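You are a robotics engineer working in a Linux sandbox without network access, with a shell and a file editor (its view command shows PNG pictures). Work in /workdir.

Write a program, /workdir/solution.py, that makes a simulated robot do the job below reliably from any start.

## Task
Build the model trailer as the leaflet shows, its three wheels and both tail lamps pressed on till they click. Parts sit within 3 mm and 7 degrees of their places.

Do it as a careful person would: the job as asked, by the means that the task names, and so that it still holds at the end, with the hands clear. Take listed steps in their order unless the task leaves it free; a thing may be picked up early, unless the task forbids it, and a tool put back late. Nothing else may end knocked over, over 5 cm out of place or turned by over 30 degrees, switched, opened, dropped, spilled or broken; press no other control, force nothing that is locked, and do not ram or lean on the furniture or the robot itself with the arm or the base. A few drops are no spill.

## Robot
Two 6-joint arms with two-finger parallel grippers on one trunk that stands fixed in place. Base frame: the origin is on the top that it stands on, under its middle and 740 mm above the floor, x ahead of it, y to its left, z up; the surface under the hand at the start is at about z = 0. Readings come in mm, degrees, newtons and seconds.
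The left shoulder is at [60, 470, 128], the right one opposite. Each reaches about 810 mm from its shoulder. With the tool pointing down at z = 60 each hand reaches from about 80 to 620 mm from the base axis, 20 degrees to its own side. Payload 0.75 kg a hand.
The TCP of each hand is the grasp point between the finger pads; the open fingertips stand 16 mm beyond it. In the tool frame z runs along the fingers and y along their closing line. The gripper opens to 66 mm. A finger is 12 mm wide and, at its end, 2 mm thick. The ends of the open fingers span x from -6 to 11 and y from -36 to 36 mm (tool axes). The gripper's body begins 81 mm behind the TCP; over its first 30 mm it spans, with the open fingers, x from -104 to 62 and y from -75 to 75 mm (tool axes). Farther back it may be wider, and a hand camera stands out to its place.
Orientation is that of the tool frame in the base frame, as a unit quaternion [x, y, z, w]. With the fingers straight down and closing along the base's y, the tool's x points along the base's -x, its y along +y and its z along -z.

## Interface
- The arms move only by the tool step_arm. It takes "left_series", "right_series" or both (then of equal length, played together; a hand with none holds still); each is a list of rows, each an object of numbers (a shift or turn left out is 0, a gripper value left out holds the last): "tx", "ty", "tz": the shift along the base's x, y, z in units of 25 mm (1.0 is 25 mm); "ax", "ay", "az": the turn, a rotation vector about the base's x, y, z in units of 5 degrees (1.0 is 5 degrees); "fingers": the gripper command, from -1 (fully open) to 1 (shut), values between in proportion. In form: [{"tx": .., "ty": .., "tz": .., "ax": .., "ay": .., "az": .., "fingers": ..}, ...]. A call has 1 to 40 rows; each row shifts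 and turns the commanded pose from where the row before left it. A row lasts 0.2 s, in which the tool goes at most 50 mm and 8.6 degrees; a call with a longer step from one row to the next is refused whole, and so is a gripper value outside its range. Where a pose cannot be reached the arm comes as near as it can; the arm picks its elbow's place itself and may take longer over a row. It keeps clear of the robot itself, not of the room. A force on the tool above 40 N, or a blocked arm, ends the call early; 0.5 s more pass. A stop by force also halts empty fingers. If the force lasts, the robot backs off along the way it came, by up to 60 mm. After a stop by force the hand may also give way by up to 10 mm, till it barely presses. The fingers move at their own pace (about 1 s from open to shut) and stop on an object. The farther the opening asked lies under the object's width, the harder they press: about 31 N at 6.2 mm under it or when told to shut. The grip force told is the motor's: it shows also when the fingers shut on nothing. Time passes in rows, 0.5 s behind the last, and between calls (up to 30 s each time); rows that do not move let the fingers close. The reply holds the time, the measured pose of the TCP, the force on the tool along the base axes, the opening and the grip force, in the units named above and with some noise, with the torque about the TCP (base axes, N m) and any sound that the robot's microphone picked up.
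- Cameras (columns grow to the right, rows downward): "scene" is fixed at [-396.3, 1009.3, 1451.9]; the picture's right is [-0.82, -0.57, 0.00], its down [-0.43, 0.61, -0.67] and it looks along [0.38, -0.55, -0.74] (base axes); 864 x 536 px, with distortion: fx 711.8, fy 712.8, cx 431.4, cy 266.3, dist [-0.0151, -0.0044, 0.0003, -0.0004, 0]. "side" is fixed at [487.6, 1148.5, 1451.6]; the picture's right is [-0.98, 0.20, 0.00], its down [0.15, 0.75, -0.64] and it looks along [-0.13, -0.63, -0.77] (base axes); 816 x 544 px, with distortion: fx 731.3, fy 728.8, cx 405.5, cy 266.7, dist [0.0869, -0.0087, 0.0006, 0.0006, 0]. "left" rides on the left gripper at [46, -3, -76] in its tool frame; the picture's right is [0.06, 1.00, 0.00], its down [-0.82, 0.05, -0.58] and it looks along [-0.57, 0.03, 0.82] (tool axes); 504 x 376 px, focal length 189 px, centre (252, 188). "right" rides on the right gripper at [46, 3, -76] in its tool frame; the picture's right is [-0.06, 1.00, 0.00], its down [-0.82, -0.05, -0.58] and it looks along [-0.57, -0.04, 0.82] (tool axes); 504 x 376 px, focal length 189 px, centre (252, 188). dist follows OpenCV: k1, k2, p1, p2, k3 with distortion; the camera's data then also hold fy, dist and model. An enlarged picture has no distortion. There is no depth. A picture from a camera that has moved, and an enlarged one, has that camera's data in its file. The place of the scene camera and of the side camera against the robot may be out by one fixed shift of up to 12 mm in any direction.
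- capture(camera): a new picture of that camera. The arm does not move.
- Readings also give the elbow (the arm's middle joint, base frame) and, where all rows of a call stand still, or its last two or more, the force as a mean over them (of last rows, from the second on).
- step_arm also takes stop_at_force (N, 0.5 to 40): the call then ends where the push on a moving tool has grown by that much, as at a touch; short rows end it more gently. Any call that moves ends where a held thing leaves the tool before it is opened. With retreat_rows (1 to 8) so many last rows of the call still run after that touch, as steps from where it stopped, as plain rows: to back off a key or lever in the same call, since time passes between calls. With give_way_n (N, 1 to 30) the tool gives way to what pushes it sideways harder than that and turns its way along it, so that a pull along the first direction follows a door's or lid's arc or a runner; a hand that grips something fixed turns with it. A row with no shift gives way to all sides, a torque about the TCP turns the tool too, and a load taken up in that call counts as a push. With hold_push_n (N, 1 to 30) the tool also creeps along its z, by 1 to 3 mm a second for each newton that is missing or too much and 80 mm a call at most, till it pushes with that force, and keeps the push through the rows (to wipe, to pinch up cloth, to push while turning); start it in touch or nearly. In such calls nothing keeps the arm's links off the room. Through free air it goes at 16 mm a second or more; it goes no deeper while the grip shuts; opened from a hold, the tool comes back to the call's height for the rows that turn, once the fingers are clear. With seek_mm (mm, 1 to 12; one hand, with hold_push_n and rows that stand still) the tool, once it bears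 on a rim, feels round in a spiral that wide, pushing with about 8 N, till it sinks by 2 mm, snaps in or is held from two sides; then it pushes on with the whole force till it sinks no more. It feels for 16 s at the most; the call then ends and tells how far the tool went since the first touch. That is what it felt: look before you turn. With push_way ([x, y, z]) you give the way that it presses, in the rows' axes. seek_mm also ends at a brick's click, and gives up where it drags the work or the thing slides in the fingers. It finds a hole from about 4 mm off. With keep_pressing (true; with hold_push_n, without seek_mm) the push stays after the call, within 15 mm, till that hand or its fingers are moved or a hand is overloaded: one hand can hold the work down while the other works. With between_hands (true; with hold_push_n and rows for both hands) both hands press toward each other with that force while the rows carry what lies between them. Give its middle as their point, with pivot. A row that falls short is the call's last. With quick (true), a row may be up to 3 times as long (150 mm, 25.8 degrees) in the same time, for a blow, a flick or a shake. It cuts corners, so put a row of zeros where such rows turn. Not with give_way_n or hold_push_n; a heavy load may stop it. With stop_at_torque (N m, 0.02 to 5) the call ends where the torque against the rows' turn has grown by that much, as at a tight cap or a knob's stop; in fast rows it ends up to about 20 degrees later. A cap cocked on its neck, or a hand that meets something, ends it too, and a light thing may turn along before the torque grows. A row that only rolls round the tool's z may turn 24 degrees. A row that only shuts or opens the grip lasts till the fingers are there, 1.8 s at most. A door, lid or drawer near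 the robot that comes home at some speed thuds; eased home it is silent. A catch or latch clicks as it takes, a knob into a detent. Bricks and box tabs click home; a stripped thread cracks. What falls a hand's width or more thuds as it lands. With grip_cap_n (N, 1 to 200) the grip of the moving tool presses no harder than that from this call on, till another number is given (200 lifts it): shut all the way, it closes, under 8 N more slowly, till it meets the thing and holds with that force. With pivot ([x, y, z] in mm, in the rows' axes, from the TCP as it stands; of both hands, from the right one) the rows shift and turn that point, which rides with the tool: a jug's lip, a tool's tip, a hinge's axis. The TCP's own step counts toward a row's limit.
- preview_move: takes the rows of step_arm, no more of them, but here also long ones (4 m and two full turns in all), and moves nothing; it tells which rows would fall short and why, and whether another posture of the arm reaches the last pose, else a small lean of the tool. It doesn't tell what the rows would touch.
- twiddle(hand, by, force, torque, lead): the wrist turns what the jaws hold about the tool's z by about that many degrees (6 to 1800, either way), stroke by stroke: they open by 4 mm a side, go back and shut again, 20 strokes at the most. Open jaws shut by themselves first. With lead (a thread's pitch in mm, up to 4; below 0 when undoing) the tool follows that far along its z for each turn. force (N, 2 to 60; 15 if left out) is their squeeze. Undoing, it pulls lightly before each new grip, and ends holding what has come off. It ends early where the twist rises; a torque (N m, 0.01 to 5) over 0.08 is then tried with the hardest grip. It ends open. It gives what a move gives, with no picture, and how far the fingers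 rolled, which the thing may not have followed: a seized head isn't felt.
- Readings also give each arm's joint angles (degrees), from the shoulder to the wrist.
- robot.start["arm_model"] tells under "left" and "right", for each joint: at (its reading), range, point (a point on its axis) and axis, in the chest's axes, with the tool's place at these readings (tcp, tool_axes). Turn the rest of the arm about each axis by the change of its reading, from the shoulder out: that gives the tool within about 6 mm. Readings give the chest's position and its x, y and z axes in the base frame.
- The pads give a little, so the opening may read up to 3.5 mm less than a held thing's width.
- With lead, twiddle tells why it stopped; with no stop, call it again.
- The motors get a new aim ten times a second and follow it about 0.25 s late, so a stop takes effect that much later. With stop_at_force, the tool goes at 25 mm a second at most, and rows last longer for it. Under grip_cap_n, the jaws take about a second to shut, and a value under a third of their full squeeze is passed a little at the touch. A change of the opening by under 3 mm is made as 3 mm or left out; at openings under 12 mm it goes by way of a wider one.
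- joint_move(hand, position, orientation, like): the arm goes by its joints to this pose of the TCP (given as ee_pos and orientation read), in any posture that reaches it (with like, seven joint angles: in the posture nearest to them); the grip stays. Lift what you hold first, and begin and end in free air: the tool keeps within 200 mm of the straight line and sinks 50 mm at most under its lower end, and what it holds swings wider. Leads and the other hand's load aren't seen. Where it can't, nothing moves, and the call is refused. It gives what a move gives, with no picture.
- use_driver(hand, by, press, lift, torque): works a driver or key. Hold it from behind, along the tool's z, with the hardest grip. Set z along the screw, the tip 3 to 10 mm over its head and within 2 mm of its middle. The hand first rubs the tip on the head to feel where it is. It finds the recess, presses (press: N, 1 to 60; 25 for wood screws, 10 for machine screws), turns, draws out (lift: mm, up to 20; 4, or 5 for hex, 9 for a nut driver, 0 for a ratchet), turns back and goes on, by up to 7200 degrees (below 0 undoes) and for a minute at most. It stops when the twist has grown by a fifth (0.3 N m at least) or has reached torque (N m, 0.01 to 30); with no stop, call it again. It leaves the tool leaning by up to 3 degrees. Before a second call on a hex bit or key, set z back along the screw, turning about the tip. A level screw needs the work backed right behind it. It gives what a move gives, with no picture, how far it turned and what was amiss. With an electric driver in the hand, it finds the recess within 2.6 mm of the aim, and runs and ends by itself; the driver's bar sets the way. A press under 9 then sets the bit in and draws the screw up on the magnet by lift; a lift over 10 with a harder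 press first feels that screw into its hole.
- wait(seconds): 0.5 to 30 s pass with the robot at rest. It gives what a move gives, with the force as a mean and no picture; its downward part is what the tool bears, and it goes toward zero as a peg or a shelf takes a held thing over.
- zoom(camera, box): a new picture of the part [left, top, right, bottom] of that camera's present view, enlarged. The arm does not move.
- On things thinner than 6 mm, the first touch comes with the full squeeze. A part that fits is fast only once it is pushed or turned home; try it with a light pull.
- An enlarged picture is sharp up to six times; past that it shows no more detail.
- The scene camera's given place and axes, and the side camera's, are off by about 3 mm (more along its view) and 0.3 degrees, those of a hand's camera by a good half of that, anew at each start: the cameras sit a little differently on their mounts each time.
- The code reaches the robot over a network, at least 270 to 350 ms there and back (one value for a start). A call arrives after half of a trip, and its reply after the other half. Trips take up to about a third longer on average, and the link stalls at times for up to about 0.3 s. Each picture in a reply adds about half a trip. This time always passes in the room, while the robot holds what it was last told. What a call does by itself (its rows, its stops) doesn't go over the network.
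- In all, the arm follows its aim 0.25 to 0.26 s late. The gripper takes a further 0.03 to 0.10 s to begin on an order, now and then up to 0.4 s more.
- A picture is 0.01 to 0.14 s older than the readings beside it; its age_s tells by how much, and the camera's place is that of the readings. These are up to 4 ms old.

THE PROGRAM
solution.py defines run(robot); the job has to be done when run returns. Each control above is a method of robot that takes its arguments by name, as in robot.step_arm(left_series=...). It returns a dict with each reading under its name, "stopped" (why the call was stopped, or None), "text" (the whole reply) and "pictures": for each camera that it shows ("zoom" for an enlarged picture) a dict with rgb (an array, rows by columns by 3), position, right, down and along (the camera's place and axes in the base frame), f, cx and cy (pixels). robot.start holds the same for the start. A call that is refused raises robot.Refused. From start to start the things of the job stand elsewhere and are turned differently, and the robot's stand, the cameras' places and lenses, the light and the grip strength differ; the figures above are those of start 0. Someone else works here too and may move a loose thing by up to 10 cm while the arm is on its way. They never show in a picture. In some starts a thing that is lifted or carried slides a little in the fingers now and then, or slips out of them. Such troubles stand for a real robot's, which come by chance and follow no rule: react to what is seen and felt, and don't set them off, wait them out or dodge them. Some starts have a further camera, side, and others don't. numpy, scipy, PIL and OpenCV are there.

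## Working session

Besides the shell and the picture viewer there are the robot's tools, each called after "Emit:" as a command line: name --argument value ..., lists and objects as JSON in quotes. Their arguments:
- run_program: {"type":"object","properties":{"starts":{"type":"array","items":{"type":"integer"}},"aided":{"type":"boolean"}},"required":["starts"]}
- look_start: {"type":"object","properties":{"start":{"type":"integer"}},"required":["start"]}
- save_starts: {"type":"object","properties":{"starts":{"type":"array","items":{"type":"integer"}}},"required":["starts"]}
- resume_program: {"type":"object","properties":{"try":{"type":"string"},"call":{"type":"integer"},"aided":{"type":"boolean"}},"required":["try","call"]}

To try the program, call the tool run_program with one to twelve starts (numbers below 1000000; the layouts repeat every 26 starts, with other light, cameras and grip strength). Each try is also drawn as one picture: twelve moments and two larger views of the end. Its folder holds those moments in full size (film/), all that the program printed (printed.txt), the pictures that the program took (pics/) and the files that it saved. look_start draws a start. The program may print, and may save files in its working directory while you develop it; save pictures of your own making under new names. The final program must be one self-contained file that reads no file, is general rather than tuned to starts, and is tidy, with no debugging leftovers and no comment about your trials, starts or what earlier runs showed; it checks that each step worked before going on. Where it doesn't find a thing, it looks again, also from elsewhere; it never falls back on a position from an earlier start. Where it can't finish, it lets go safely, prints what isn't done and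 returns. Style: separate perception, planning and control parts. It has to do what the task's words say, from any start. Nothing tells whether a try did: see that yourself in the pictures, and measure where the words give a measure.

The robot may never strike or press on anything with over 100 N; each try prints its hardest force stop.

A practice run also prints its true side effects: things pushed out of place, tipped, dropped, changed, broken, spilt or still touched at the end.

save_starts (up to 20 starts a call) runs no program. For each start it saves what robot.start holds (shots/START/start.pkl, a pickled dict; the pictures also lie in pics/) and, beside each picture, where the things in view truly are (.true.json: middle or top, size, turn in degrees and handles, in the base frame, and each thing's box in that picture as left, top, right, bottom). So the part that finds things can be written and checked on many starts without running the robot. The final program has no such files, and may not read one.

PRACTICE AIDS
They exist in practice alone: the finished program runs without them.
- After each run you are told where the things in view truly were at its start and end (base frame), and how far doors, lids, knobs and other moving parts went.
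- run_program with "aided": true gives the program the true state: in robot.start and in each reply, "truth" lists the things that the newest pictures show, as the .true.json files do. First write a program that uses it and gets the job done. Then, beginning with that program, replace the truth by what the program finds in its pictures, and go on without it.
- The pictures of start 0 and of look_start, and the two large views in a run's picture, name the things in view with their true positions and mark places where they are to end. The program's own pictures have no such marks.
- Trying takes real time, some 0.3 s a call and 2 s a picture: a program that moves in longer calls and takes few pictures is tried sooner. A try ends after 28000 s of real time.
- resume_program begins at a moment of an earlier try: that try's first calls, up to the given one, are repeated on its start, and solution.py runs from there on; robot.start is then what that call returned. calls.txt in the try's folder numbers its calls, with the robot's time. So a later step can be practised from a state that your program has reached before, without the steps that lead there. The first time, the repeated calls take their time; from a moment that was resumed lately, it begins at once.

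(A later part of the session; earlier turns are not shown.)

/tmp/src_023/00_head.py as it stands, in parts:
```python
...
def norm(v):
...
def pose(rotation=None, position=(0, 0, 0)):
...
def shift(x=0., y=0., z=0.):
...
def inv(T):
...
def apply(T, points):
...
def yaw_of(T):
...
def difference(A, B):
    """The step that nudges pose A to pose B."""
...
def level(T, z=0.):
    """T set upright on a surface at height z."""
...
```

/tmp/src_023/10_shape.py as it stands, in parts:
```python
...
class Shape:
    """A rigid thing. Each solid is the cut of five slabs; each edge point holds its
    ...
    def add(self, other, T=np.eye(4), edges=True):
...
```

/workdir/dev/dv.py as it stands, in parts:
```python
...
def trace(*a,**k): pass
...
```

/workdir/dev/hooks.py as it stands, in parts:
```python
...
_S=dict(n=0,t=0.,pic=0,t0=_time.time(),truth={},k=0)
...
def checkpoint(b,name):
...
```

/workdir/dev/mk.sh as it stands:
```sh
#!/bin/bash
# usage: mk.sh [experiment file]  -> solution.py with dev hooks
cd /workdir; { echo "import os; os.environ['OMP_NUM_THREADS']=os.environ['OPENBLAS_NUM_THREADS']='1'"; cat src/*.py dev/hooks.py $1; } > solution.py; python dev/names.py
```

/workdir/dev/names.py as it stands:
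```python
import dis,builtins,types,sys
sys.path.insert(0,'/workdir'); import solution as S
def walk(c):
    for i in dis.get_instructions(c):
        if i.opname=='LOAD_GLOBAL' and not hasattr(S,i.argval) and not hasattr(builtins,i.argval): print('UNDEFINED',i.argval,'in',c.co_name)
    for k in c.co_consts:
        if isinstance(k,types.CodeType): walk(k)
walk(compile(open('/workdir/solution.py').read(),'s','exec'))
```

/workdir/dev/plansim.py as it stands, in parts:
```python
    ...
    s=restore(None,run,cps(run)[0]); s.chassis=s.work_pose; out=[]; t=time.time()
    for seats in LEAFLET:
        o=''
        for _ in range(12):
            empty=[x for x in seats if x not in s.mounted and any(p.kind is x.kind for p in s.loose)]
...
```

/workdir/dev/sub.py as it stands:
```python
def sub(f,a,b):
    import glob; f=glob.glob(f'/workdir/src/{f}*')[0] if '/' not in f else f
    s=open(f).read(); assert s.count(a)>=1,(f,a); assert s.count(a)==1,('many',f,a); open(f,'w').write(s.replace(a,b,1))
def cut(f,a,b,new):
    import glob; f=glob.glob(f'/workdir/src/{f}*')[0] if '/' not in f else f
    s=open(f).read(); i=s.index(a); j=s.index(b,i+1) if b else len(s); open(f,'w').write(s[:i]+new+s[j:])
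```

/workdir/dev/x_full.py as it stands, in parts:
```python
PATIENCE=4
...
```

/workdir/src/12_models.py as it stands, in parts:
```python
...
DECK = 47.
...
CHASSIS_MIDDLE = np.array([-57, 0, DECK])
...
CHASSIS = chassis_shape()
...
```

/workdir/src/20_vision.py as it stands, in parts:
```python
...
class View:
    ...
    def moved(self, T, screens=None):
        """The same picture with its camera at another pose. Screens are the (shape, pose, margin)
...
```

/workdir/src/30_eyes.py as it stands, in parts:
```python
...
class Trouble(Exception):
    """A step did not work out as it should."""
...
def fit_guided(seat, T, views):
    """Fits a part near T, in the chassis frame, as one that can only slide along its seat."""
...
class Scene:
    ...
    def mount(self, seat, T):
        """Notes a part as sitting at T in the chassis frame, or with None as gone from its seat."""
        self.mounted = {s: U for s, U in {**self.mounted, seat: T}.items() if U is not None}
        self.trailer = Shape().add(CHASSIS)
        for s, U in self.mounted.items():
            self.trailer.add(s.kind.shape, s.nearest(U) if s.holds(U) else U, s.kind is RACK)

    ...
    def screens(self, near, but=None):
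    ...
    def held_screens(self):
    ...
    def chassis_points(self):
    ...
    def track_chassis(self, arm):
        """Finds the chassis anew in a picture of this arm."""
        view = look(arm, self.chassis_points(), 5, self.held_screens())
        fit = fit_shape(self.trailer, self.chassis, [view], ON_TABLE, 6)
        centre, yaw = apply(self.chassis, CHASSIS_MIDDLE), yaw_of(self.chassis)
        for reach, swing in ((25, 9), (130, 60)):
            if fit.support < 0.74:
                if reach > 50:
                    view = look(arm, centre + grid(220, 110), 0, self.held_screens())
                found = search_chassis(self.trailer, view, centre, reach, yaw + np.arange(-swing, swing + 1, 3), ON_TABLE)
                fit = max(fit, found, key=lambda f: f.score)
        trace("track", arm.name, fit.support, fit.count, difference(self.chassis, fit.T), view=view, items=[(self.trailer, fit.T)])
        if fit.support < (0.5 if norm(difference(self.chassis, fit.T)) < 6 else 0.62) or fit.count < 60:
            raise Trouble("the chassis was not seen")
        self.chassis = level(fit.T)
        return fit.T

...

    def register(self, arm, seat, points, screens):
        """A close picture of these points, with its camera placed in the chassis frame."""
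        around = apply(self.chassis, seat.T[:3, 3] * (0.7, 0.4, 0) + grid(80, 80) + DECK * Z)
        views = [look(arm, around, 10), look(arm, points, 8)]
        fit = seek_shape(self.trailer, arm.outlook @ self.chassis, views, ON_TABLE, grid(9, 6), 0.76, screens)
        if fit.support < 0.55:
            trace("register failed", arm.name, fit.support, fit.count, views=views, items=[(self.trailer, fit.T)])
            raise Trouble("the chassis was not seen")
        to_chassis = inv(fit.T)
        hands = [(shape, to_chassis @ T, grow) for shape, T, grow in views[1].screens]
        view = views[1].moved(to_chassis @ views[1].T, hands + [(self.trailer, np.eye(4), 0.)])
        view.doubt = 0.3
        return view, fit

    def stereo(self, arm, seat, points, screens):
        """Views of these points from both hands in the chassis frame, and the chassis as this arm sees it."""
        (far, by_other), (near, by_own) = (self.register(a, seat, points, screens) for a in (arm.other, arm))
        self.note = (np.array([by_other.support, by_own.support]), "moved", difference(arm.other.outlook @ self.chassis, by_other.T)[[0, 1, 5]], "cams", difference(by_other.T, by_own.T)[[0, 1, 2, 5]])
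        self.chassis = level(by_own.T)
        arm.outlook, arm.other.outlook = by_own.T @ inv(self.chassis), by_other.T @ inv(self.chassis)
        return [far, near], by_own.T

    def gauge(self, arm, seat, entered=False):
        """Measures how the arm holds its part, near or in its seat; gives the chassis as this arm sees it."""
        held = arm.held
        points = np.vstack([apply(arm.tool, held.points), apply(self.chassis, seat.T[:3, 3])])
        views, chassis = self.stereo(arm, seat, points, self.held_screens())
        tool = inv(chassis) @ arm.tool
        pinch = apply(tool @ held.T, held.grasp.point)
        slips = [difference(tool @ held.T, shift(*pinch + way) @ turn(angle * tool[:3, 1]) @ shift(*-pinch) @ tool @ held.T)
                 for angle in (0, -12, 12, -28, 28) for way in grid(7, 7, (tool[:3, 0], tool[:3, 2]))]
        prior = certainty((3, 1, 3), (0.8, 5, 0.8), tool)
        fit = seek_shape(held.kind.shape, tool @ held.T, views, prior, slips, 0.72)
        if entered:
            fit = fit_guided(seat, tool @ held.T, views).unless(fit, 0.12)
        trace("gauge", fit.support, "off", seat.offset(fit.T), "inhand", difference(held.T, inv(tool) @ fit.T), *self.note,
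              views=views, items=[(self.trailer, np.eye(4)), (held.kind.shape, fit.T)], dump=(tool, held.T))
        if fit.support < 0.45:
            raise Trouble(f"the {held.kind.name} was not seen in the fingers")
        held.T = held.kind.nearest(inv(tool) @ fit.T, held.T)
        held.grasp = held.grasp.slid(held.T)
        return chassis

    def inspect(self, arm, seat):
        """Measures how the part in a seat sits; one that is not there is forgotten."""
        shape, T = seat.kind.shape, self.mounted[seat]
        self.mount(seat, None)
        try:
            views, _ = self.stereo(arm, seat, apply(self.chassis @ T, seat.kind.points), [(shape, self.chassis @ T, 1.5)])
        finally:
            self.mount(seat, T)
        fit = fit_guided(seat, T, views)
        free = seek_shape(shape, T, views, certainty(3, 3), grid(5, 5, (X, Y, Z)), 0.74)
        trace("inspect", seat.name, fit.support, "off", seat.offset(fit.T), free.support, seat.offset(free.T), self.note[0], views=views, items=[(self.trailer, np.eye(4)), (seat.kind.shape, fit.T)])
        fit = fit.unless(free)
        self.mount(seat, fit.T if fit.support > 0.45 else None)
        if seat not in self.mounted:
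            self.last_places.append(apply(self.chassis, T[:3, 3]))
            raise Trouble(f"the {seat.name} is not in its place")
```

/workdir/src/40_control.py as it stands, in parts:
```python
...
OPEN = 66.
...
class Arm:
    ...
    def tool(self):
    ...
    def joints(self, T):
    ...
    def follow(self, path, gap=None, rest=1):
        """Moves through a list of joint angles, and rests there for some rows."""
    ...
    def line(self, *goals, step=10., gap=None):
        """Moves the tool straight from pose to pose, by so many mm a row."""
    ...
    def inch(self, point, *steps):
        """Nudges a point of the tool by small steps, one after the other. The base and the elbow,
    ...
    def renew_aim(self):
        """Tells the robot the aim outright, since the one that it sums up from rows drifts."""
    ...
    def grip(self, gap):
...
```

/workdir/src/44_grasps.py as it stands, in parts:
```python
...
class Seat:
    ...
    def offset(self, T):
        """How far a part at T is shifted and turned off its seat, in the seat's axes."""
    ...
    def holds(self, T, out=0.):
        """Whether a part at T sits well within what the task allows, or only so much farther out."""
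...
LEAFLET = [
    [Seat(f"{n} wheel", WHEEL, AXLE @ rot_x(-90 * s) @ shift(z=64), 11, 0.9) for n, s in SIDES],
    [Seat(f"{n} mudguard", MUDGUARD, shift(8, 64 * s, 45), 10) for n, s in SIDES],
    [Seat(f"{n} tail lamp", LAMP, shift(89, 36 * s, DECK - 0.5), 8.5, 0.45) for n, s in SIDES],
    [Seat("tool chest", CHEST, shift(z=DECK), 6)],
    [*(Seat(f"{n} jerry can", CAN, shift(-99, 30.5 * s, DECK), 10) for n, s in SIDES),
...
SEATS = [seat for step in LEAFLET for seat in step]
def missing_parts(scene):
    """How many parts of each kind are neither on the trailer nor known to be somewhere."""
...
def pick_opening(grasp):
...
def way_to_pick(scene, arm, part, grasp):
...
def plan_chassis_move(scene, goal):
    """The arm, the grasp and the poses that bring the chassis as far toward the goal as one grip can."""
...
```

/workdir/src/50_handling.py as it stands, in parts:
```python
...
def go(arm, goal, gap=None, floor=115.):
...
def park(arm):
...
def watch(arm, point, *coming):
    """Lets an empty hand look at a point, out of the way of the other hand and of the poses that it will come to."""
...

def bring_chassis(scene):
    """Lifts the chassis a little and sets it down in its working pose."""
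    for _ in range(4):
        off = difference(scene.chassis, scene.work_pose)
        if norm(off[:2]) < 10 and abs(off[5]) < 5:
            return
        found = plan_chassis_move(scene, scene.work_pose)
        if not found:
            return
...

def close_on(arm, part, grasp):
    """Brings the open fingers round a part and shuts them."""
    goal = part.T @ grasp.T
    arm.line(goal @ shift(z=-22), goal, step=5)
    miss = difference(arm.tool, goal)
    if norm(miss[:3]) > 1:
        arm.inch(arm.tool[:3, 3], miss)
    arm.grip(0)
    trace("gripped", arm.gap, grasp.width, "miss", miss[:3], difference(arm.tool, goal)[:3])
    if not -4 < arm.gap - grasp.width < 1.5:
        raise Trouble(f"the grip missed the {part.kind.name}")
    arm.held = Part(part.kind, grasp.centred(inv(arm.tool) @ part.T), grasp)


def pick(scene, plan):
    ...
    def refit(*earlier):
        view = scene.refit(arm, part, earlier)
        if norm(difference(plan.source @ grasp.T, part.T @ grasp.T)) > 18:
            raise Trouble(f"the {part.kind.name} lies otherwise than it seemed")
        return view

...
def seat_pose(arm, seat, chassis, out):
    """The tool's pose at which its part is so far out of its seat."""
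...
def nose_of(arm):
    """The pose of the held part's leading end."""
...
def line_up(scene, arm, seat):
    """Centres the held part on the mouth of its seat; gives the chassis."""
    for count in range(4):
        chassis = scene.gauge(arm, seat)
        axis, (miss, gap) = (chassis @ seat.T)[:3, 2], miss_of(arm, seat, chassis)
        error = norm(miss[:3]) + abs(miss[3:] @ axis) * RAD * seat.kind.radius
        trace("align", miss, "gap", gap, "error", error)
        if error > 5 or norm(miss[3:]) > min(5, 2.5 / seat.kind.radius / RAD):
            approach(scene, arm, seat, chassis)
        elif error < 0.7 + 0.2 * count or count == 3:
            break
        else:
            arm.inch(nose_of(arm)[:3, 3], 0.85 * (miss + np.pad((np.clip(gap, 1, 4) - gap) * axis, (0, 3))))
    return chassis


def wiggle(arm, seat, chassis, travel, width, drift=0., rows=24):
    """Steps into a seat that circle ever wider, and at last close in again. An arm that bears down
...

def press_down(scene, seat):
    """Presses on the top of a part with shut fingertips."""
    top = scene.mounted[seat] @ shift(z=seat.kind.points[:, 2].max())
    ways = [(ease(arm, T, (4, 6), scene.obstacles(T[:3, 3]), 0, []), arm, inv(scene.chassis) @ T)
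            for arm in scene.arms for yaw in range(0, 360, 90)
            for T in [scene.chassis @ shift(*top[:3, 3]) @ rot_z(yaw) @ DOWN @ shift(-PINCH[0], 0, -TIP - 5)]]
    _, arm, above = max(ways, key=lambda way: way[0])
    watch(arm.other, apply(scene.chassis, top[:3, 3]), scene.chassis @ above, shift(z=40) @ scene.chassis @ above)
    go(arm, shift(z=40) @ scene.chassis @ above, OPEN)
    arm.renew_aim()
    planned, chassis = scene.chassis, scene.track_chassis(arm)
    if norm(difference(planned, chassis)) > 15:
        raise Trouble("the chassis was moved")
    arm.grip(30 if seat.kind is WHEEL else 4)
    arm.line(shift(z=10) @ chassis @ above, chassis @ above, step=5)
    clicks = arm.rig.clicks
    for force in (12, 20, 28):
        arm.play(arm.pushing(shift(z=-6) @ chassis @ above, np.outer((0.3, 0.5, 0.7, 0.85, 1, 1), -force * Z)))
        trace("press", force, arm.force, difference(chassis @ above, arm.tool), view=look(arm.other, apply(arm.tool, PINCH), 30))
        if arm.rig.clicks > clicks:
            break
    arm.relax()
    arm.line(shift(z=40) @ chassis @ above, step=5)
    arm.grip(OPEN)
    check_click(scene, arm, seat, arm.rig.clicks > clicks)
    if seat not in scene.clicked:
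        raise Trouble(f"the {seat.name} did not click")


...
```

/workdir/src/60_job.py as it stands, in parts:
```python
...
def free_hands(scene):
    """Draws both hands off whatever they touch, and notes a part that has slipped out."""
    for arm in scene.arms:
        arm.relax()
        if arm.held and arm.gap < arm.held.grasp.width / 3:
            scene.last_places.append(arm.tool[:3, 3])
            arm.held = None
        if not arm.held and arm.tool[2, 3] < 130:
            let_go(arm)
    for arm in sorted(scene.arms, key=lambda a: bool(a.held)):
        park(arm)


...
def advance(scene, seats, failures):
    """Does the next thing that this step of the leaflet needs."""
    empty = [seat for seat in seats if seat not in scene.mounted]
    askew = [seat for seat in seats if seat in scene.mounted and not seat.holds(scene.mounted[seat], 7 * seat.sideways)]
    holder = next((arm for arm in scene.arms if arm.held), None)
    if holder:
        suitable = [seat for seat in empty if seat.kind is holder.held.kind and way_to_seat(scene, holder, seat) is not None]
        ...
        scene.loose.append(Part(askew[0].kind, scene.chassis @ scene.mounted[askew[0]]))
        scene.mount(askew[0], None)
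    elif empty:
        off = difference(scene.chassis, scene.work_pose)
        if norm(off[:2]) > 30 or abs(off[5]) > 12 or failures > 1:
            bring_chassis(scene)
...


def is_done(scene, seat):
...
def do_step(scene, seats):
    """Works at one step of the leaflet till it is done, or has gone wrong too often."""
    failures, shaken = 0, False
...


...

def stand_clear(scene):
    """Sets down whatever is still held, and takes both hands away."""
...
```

```bash
paste -d'\n' /tmp/p_old /tmp/p_new
```

```text
0 36l37l 38l37l 37r36r 39r 37r39r38r 24l 38l38l 39l39l 39r 39r 28s
0 36l37l 38l37l 37r36r 39r 37r39r38r 22l 38l38l 39l39l 39r 39r 33s
3 36l37l 38l38l 37r(37)r37r 39r 37r38r(39)r(33)l37l 32l 38l38l 39l39l 39r 38r 72s
3 36l37l 38l38l 37r(37)r37r 39r 37r38r(39)r(33)l37l 32l 38l38l 39l39l 39r 38r 74s
4 36l37l 38l38l 37r34r 39r 37r39r38r (34)l39l 38l38l 39l39l 39r 39r 81s
4 36l37l 38l38l 37r34r 39r 37r39r38r (33)l39l 38l38l 39l39l 39r 39r 82s
7 36l37l 38l37l 37r(39)r37r 39r 37r39r38r (34)l39l 38l38l 39l39l 39r 39r 93s
7 36l37l 38l37l 37r(39)r37r 39r 37r39r38r (33)l39l 38l38l 39l39l 39r 39r 96s
9 36l37l 38l38l 37r(38)l(32)r37r 39r 36r39r36r 32l 38l38l 39l39l 39r 38r 112s
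9 36l37l 38l38l 37r(38)l(32)l37l 39r 36r39r36r 32l 38l38l 39l39l 39r 38r 114s
10 36l37l 38l38l 37r35r 39r 37r39r37r (34)l39l 38l38l 39l39l 39r 39r 100s
10 36l37l 38l38l 37r35r 39r 37r39r37r (33)l39l 38l38l 39l39l 39r 39r 94s
11 36l37l 38l38l 37r(38)r37r 39r 37r38r38r 31l 38l38l 39l39l 39r 38r 45s
11 36l37l 38l38l 37r(38)r37r 39r 37r38r38r 31l 38l38l 39l39l 39r 38r 49s
12 36l37l 38l38l (37)r38r(39)l(33)r37l 39r 37r39r39r 32l 38l38l 39l39l 39r 38r 151s
12 36l37l 38l38l (37)r38r(39)l(32)l37l 39r 37r39r39r 32l 38l38l 39l39l 39r 38r 151s
14 36l37l 38l38l (35)r37r(38)r37r 39r 37r39r38r (37)l26r 38l38l 39l39l 39r 38r 85s
14 36l37l 38l38l (35)r37r(38)r37r 39r 37r39r38r (37)l26r 38l38l 39l39l 39r 38r 89s
1 36l37l 38l37l 36r33r 39r 37r39r37r (34)l39l 38l38l 39l39l 39r 39r 117s
1 36l37l 38l37l 36r33r 39r 37r39r37r (34)l39l 38l38l 39l39l 39r 39r 127s
8 36l37l 38l38l (38)r37r(38)r37r 39r 36r37r(38)r(33)l37l (34)l39l 38l38l 39l39l 39r 38r 191s
8 36l37l 38l38l (38)r37r(38)r37r 39r 36r37r(39)r(33)l37l (34)l39l 38l38l 39l39l 39r 38r 207s
13 36l37l 38l38l (37)r37r(37)r37r 39r 37r39r38r 32l 38l38l 39l39l 39r 38r 72s
13 36l37l 38l38l (37)r37r(37)r37r 39r 37r39r38r 32l 38l38l 39l39l 39r 38r 68s
```

```bash
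cd /workdir; cat > /tmp/e.py <<'E'
exec(open('/workdir/dev/sub.py').read())
sub('30','((25, 9), (130, 60))','((25, 9), (130, 180))')
cut('50','def bring_chassis','def close_on','''def carry_chassis(scene, arm, poses):
    """Takes the gripped chassis through these poses and down onto the table, as far as it gets."""
    hold, width = inv(scene.chassis) @ arm.tool, arm.gap
    try:
        arm.line(poses[0] @ hold, step=3)
        arm.follow([arm.joints(T @ hold) for T in poses[1:]])
        scene.chassis = level(poses[-1])
    except Trouble:
        scene.chassis = level(arm.tool @ inv(hold))
    trace("carried", arm.gap, arm.force)
    if abs(arm.gap - width) < 3:
        arm.line(level(scene.chassis, -1) @ hold, step=2)


def bring_chassis(scene):
    """Lifts the chassis a little and sets it down in its working pose."""
    for _ in range(4):
        off = difference(scene.chassis, scene.work_pose)
        if norm(off[:2]) < 10 and abs(off[5]) < 5:
            return
        found = plan_chassis_move(scene, scene.work_pose)
        if not found:
            return
        arm, grasp, poses = found
        trace("bring", arm.name, grasp.width, grasp.T[:3, 2], len(poses), poses[-1][:3, 3], yaw_of(poses[-1]))
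        park(arm.other)
        planned = scene.chassis
        go(arm, planned @ grasp.T @ shift(z=-60), OPEN)
        arm.renew_aim()
        seen = scene.track_chassis(arm)
        if norm(difference(planned, scene.chassis)) > 8:
            continue
        arm.grip(pick_opening(grasp))
        arm.line(seen @ grasp.T @ shift(z=-15))
        arm.line(shift(z=-1) @ seen @ grasp.T, step=4)
        arm.grip(0)
        trace("gripped chassis", arm.gap, difference(seen @ grasp.T, arm.tool))
        if abs(arm.gap - grasp.width + 1) < 3:
            carry_chassis(scene, arm, poses)
        arm.grip(pick_opening(grasp))
        arm.line(arm.tool @ shift(z=-60))
        arm.grip(OPEN)
        scene.track_chassis(arm)


''')
sub('50','''    if norm(miss[:3]) > 1:
        arm.inch(arm.tool[:3, 3], miss)
    arm.grip(0)
    trace("gripped", arm.gap, grasp.width, "miss", miss[:3], difference(arm.tool, goal)[:3])
    if not -4 < arm.gap - grasp.width < 1.5:
''','''    if 1 < norm(miss[:3]) < 9:
        arm.inch(arm.tool[:3, 3], miss)
    if norm(miss[:3]) < 9:
        arm.grip(0)
    trace("gripped", arm.gap, grasp.width, "miss", miss[:3], difference(arm.tool, goal)[:3])
    if not -4 < arm.gap - grasp.width < 1.5:
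        arm.stops.append(goal)
''')
sub('50','''        if norm(difference(plan.source @ grasp.T, part.T @ grasp.T)) > 18:
''','''        moved = norm(difference(plan.source @ grasp.T, part.T @ grasp.T))
        if moved > 18 or moved > 6 and way_to_pick(scene, arm, part, grasp)[0] < -2:
''')
sub('50','''            arm.inch(nose_of(arm)[:3, 3], 0.85 * (miss + np.pad((np.clip(gap, 1, 4) - gap) * axis, (0, 3))))
''','''            arm.inch(nose_of(arm)[:3, 3], 0.85 * (miss + np.pad((np.clip(gap, 1, 4) - gap) * axis, (0, 3))))
    if error > 8:
        arm.stops.append(seat_pose(arm, seat, chassis, 0))
        raise Trouble(f"something keeps the {seat.name} from its place")
''')
sub('50','''def press_down(scene, seat):''','''def review(scene):
    """Looks the trailer over from both sides, in case a part has been knocked off."""
    for arm in scene.arms:
        watch(arm, apply(scene.chassis, CHASSIS_MIDDLE * (0.5, 1, 1)))
    for arm in scene.arms:
        arm.outlook = scene.track_chassis(arm) @ inv(scene.chassis)
    for seat in scene.doubtful_seats():
        with contextlib.suppress(Trouble):
            scene.inspect(scene.rig.left, seat)


def press_down(scene, seat):''')
sub('50','''    for arm in scene.arms:
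        watch(arm, apply(scene.chassis, DECK * Z))
    for arm in scene.arms:
        arm.outlook = scene.track_chassis(arm) @ inv(scene.chassis)
    for arm in scene.arms:
        check_click''','''    watch_with_both(scene, apply(scene.chassis, DECK * Z))
    for arm in scene.arms:
        check_click''')
sub('50','''def review(scene):
    """Looks the trailer over from both sides, in case a part has been knocked off."""
    for arm in scene.arms:
        watch(arm, apply(scene.chassis, CHASSIS_MIDDLE * (0.5, 1, 1)))
    for arm in scene.arms:
        arm.outlook = scene.track_chassis(arm) @ inv(scene.chassis)
''','''def watch_with_both(scene, point):
    for arm in scene.arms:
        watch(arm, point)
    for arm in scene.arms:
        arm.outlook = scene.track_chassis(arm) @ inv(scene.chassis)


def review(scene):
    """Looks the trailer over from both sides, in case a part has been knocked off."""
    watch_with_both(scene, apply(scene.chassis, (-25, 0, DECK)))
''')
sub('30','''    def inspect(self, arm, seat):''','''    def doubtful_seats(self):
        """The seats in which the two hands should see a part, but do not."""
        views, _ = self.stereo(self.rig.left, SEATS[0], self.chassis_points(), [])
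        doubtful = []
        for seat, T in list(self.mounted.items()):
            self.mount(seat, None)
            fit = fit_guided(seat, T, [view.moved(view.T, view.screens[:-1] + [(self.trailer, np.eye(4), 0.)]) for view in views])
            self.mount(seat, T)
            trace("review", seat.name, fit.support, fit.count, seat.offset(fit.T))
            if fit.count > 30 and (fit.support < 0.45 or not seat.holds(fit.T)):
                doubtful.append(seat)
        trace("reviewed", views=views, items=[(self.trailer, np.eye(4))])
        return doubtful

    def inspect(self, arm, seat):''')
sub('30','''        self.trailer = Shape().add(CHASSIS)
''','''        self.trailer = Shape().add(CHASSIS)
''')
sub('30','''        if seat not in self.mounted:
            self.last_places''','''        if seat not in self.mounted:
            self.clicked.discard(seat)
            self.last_places''')
sub('60','''        scene.mount(askew[0], None)
''','''        scene.mount(askew[0], None)
        scene.clicked.discard(askew[0])
        raise Trouble(f"the {askew[0].name} sits askew")
''')
sub('60','''    """Works at one step of the leaflet till it is done, or has gone wrong too often."""''','''    """Works at one step of the leaflet till it is done, or has gone wrong too often; gives how often it did."""''')
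sub('60','''                return
            advance''','''                return failures
            advance''')
sub('60','''        for seats in LEAFLET:
            do_step(scene, seats)
''','''        build(scene)
''')
sub('60','''def stand_clear''','''def build(scene):
    """Goes through the leaflet, and back to any step whose parts have come off again."""
    for _ in range(len(LEAFLET) + PATIENCE):
        steps = [seats for seats in LEAFLET if not all(is_done(scene, seat) for seat in seats)]
        if not steps:
            return
        if do_step(scene, steps[0]) or len(steps) == 1:
            with contextlib.suppress(Trouble):
                review(scene)


def stand_clear''')
E
python /tmp/e.py; cat > /tmp/x.py <<'E'
_do=do_step
def do_step(scene,seats):
    if not scene.mounted: trace('missing',{k.name:n for k,n in missing_parts(scene).items() if n}); checkpoint(scene,'surveyed')
    ok=False
    try: n=_do(scene,seats); ok=True
    finally:
        trace('DONE',seats[0].name,ok,'wall',round(_time.time()-_S['t0']),'cpu',round(_time.process_time()),'pics',_S['pic']); checkpoint(scene,seats[0].name)
    return n or seats is LEAFLET[5]
_run=run
def run(robot):
    try: _run(robot)
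    except Exception: trace(_tb.format_exc())
E
cp /tmp/x.py dev/x_full.py; dev/mk.sh /tmp/x.py; paste -d'\n' /tmp/p_old /tmp/p_new | tail -n +25
```

```text
(no output)
```

```bash
cd /workdir; cat > /tmp/e.py <<'E'
exec(open('/workdir/dev/sub.py').read())
sub('30','''    def register(self, arm, seat, points, screens):
        """A close picture of these points, with its camera placed in the chassis frame."""
        around = apply(self.chassis, seat.T[:3, 3] * (0.7, 0.4, 0)''','''    def register(self, arm, place, points, screens):
        """A close picture of these points, near a place on the chassis, with its camera placed in the chassis frame."""
        around = apply(self.chassis, place * (0.7, 0.4, 0)''')
sub('30','def stereo(self, arm, seat, points, screens):','def stereo(self, arm, place, points, screens):')
sub('30','self.register(a, seat, points, screens)','self.register(a, place, points, screens)')
sub('30','self.stereo(arm, seat, points, self.held_screens())','self.stereo(arm, seat.T[:3, 3], points, self.held_screens())')
sub('30','self.stereo(self.rig.left, SEATS[0], ','self.stereo(self.rig.left, CHASSIS_MIDDLE, ')
sub('30','self.stereo(arm, seat, apply(','self.stereo(arm, T[:3, 3], apply(')
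E
python /tmp/e.py; dev/mk.sh /tmp/x.py; sleep 200; paste -d'\n' /tmp/p_old /tmp/p_new | tail -n +25
```

```text
15 36l37l 38l37l (33)r38r(38)r37r 39r 37r39r38r (38)l26l 38l38l 39l39l 39r 38r 132s
15 36l37l 38l37l (33)r38r(38)r37r 39r 37r39r38r (38)l26l 38l38l 39l39l 39r 38r 132s
16 36l37l 38l38l (39)r37r(36)r37r 39r 37r38r38r 24l 38l38l 39l39l 39r 39r 64s
16 36l37l 38l38l (39)r37r(36)r37r 39r 37r38r38r 22l 38l38l 39l39l 39r 39r 65s
17 36l37l 38l(39)l38l 37r(36)r37r 39r 37r39r38r 30l 38l38l 39l39l 39r 39r 70s
```

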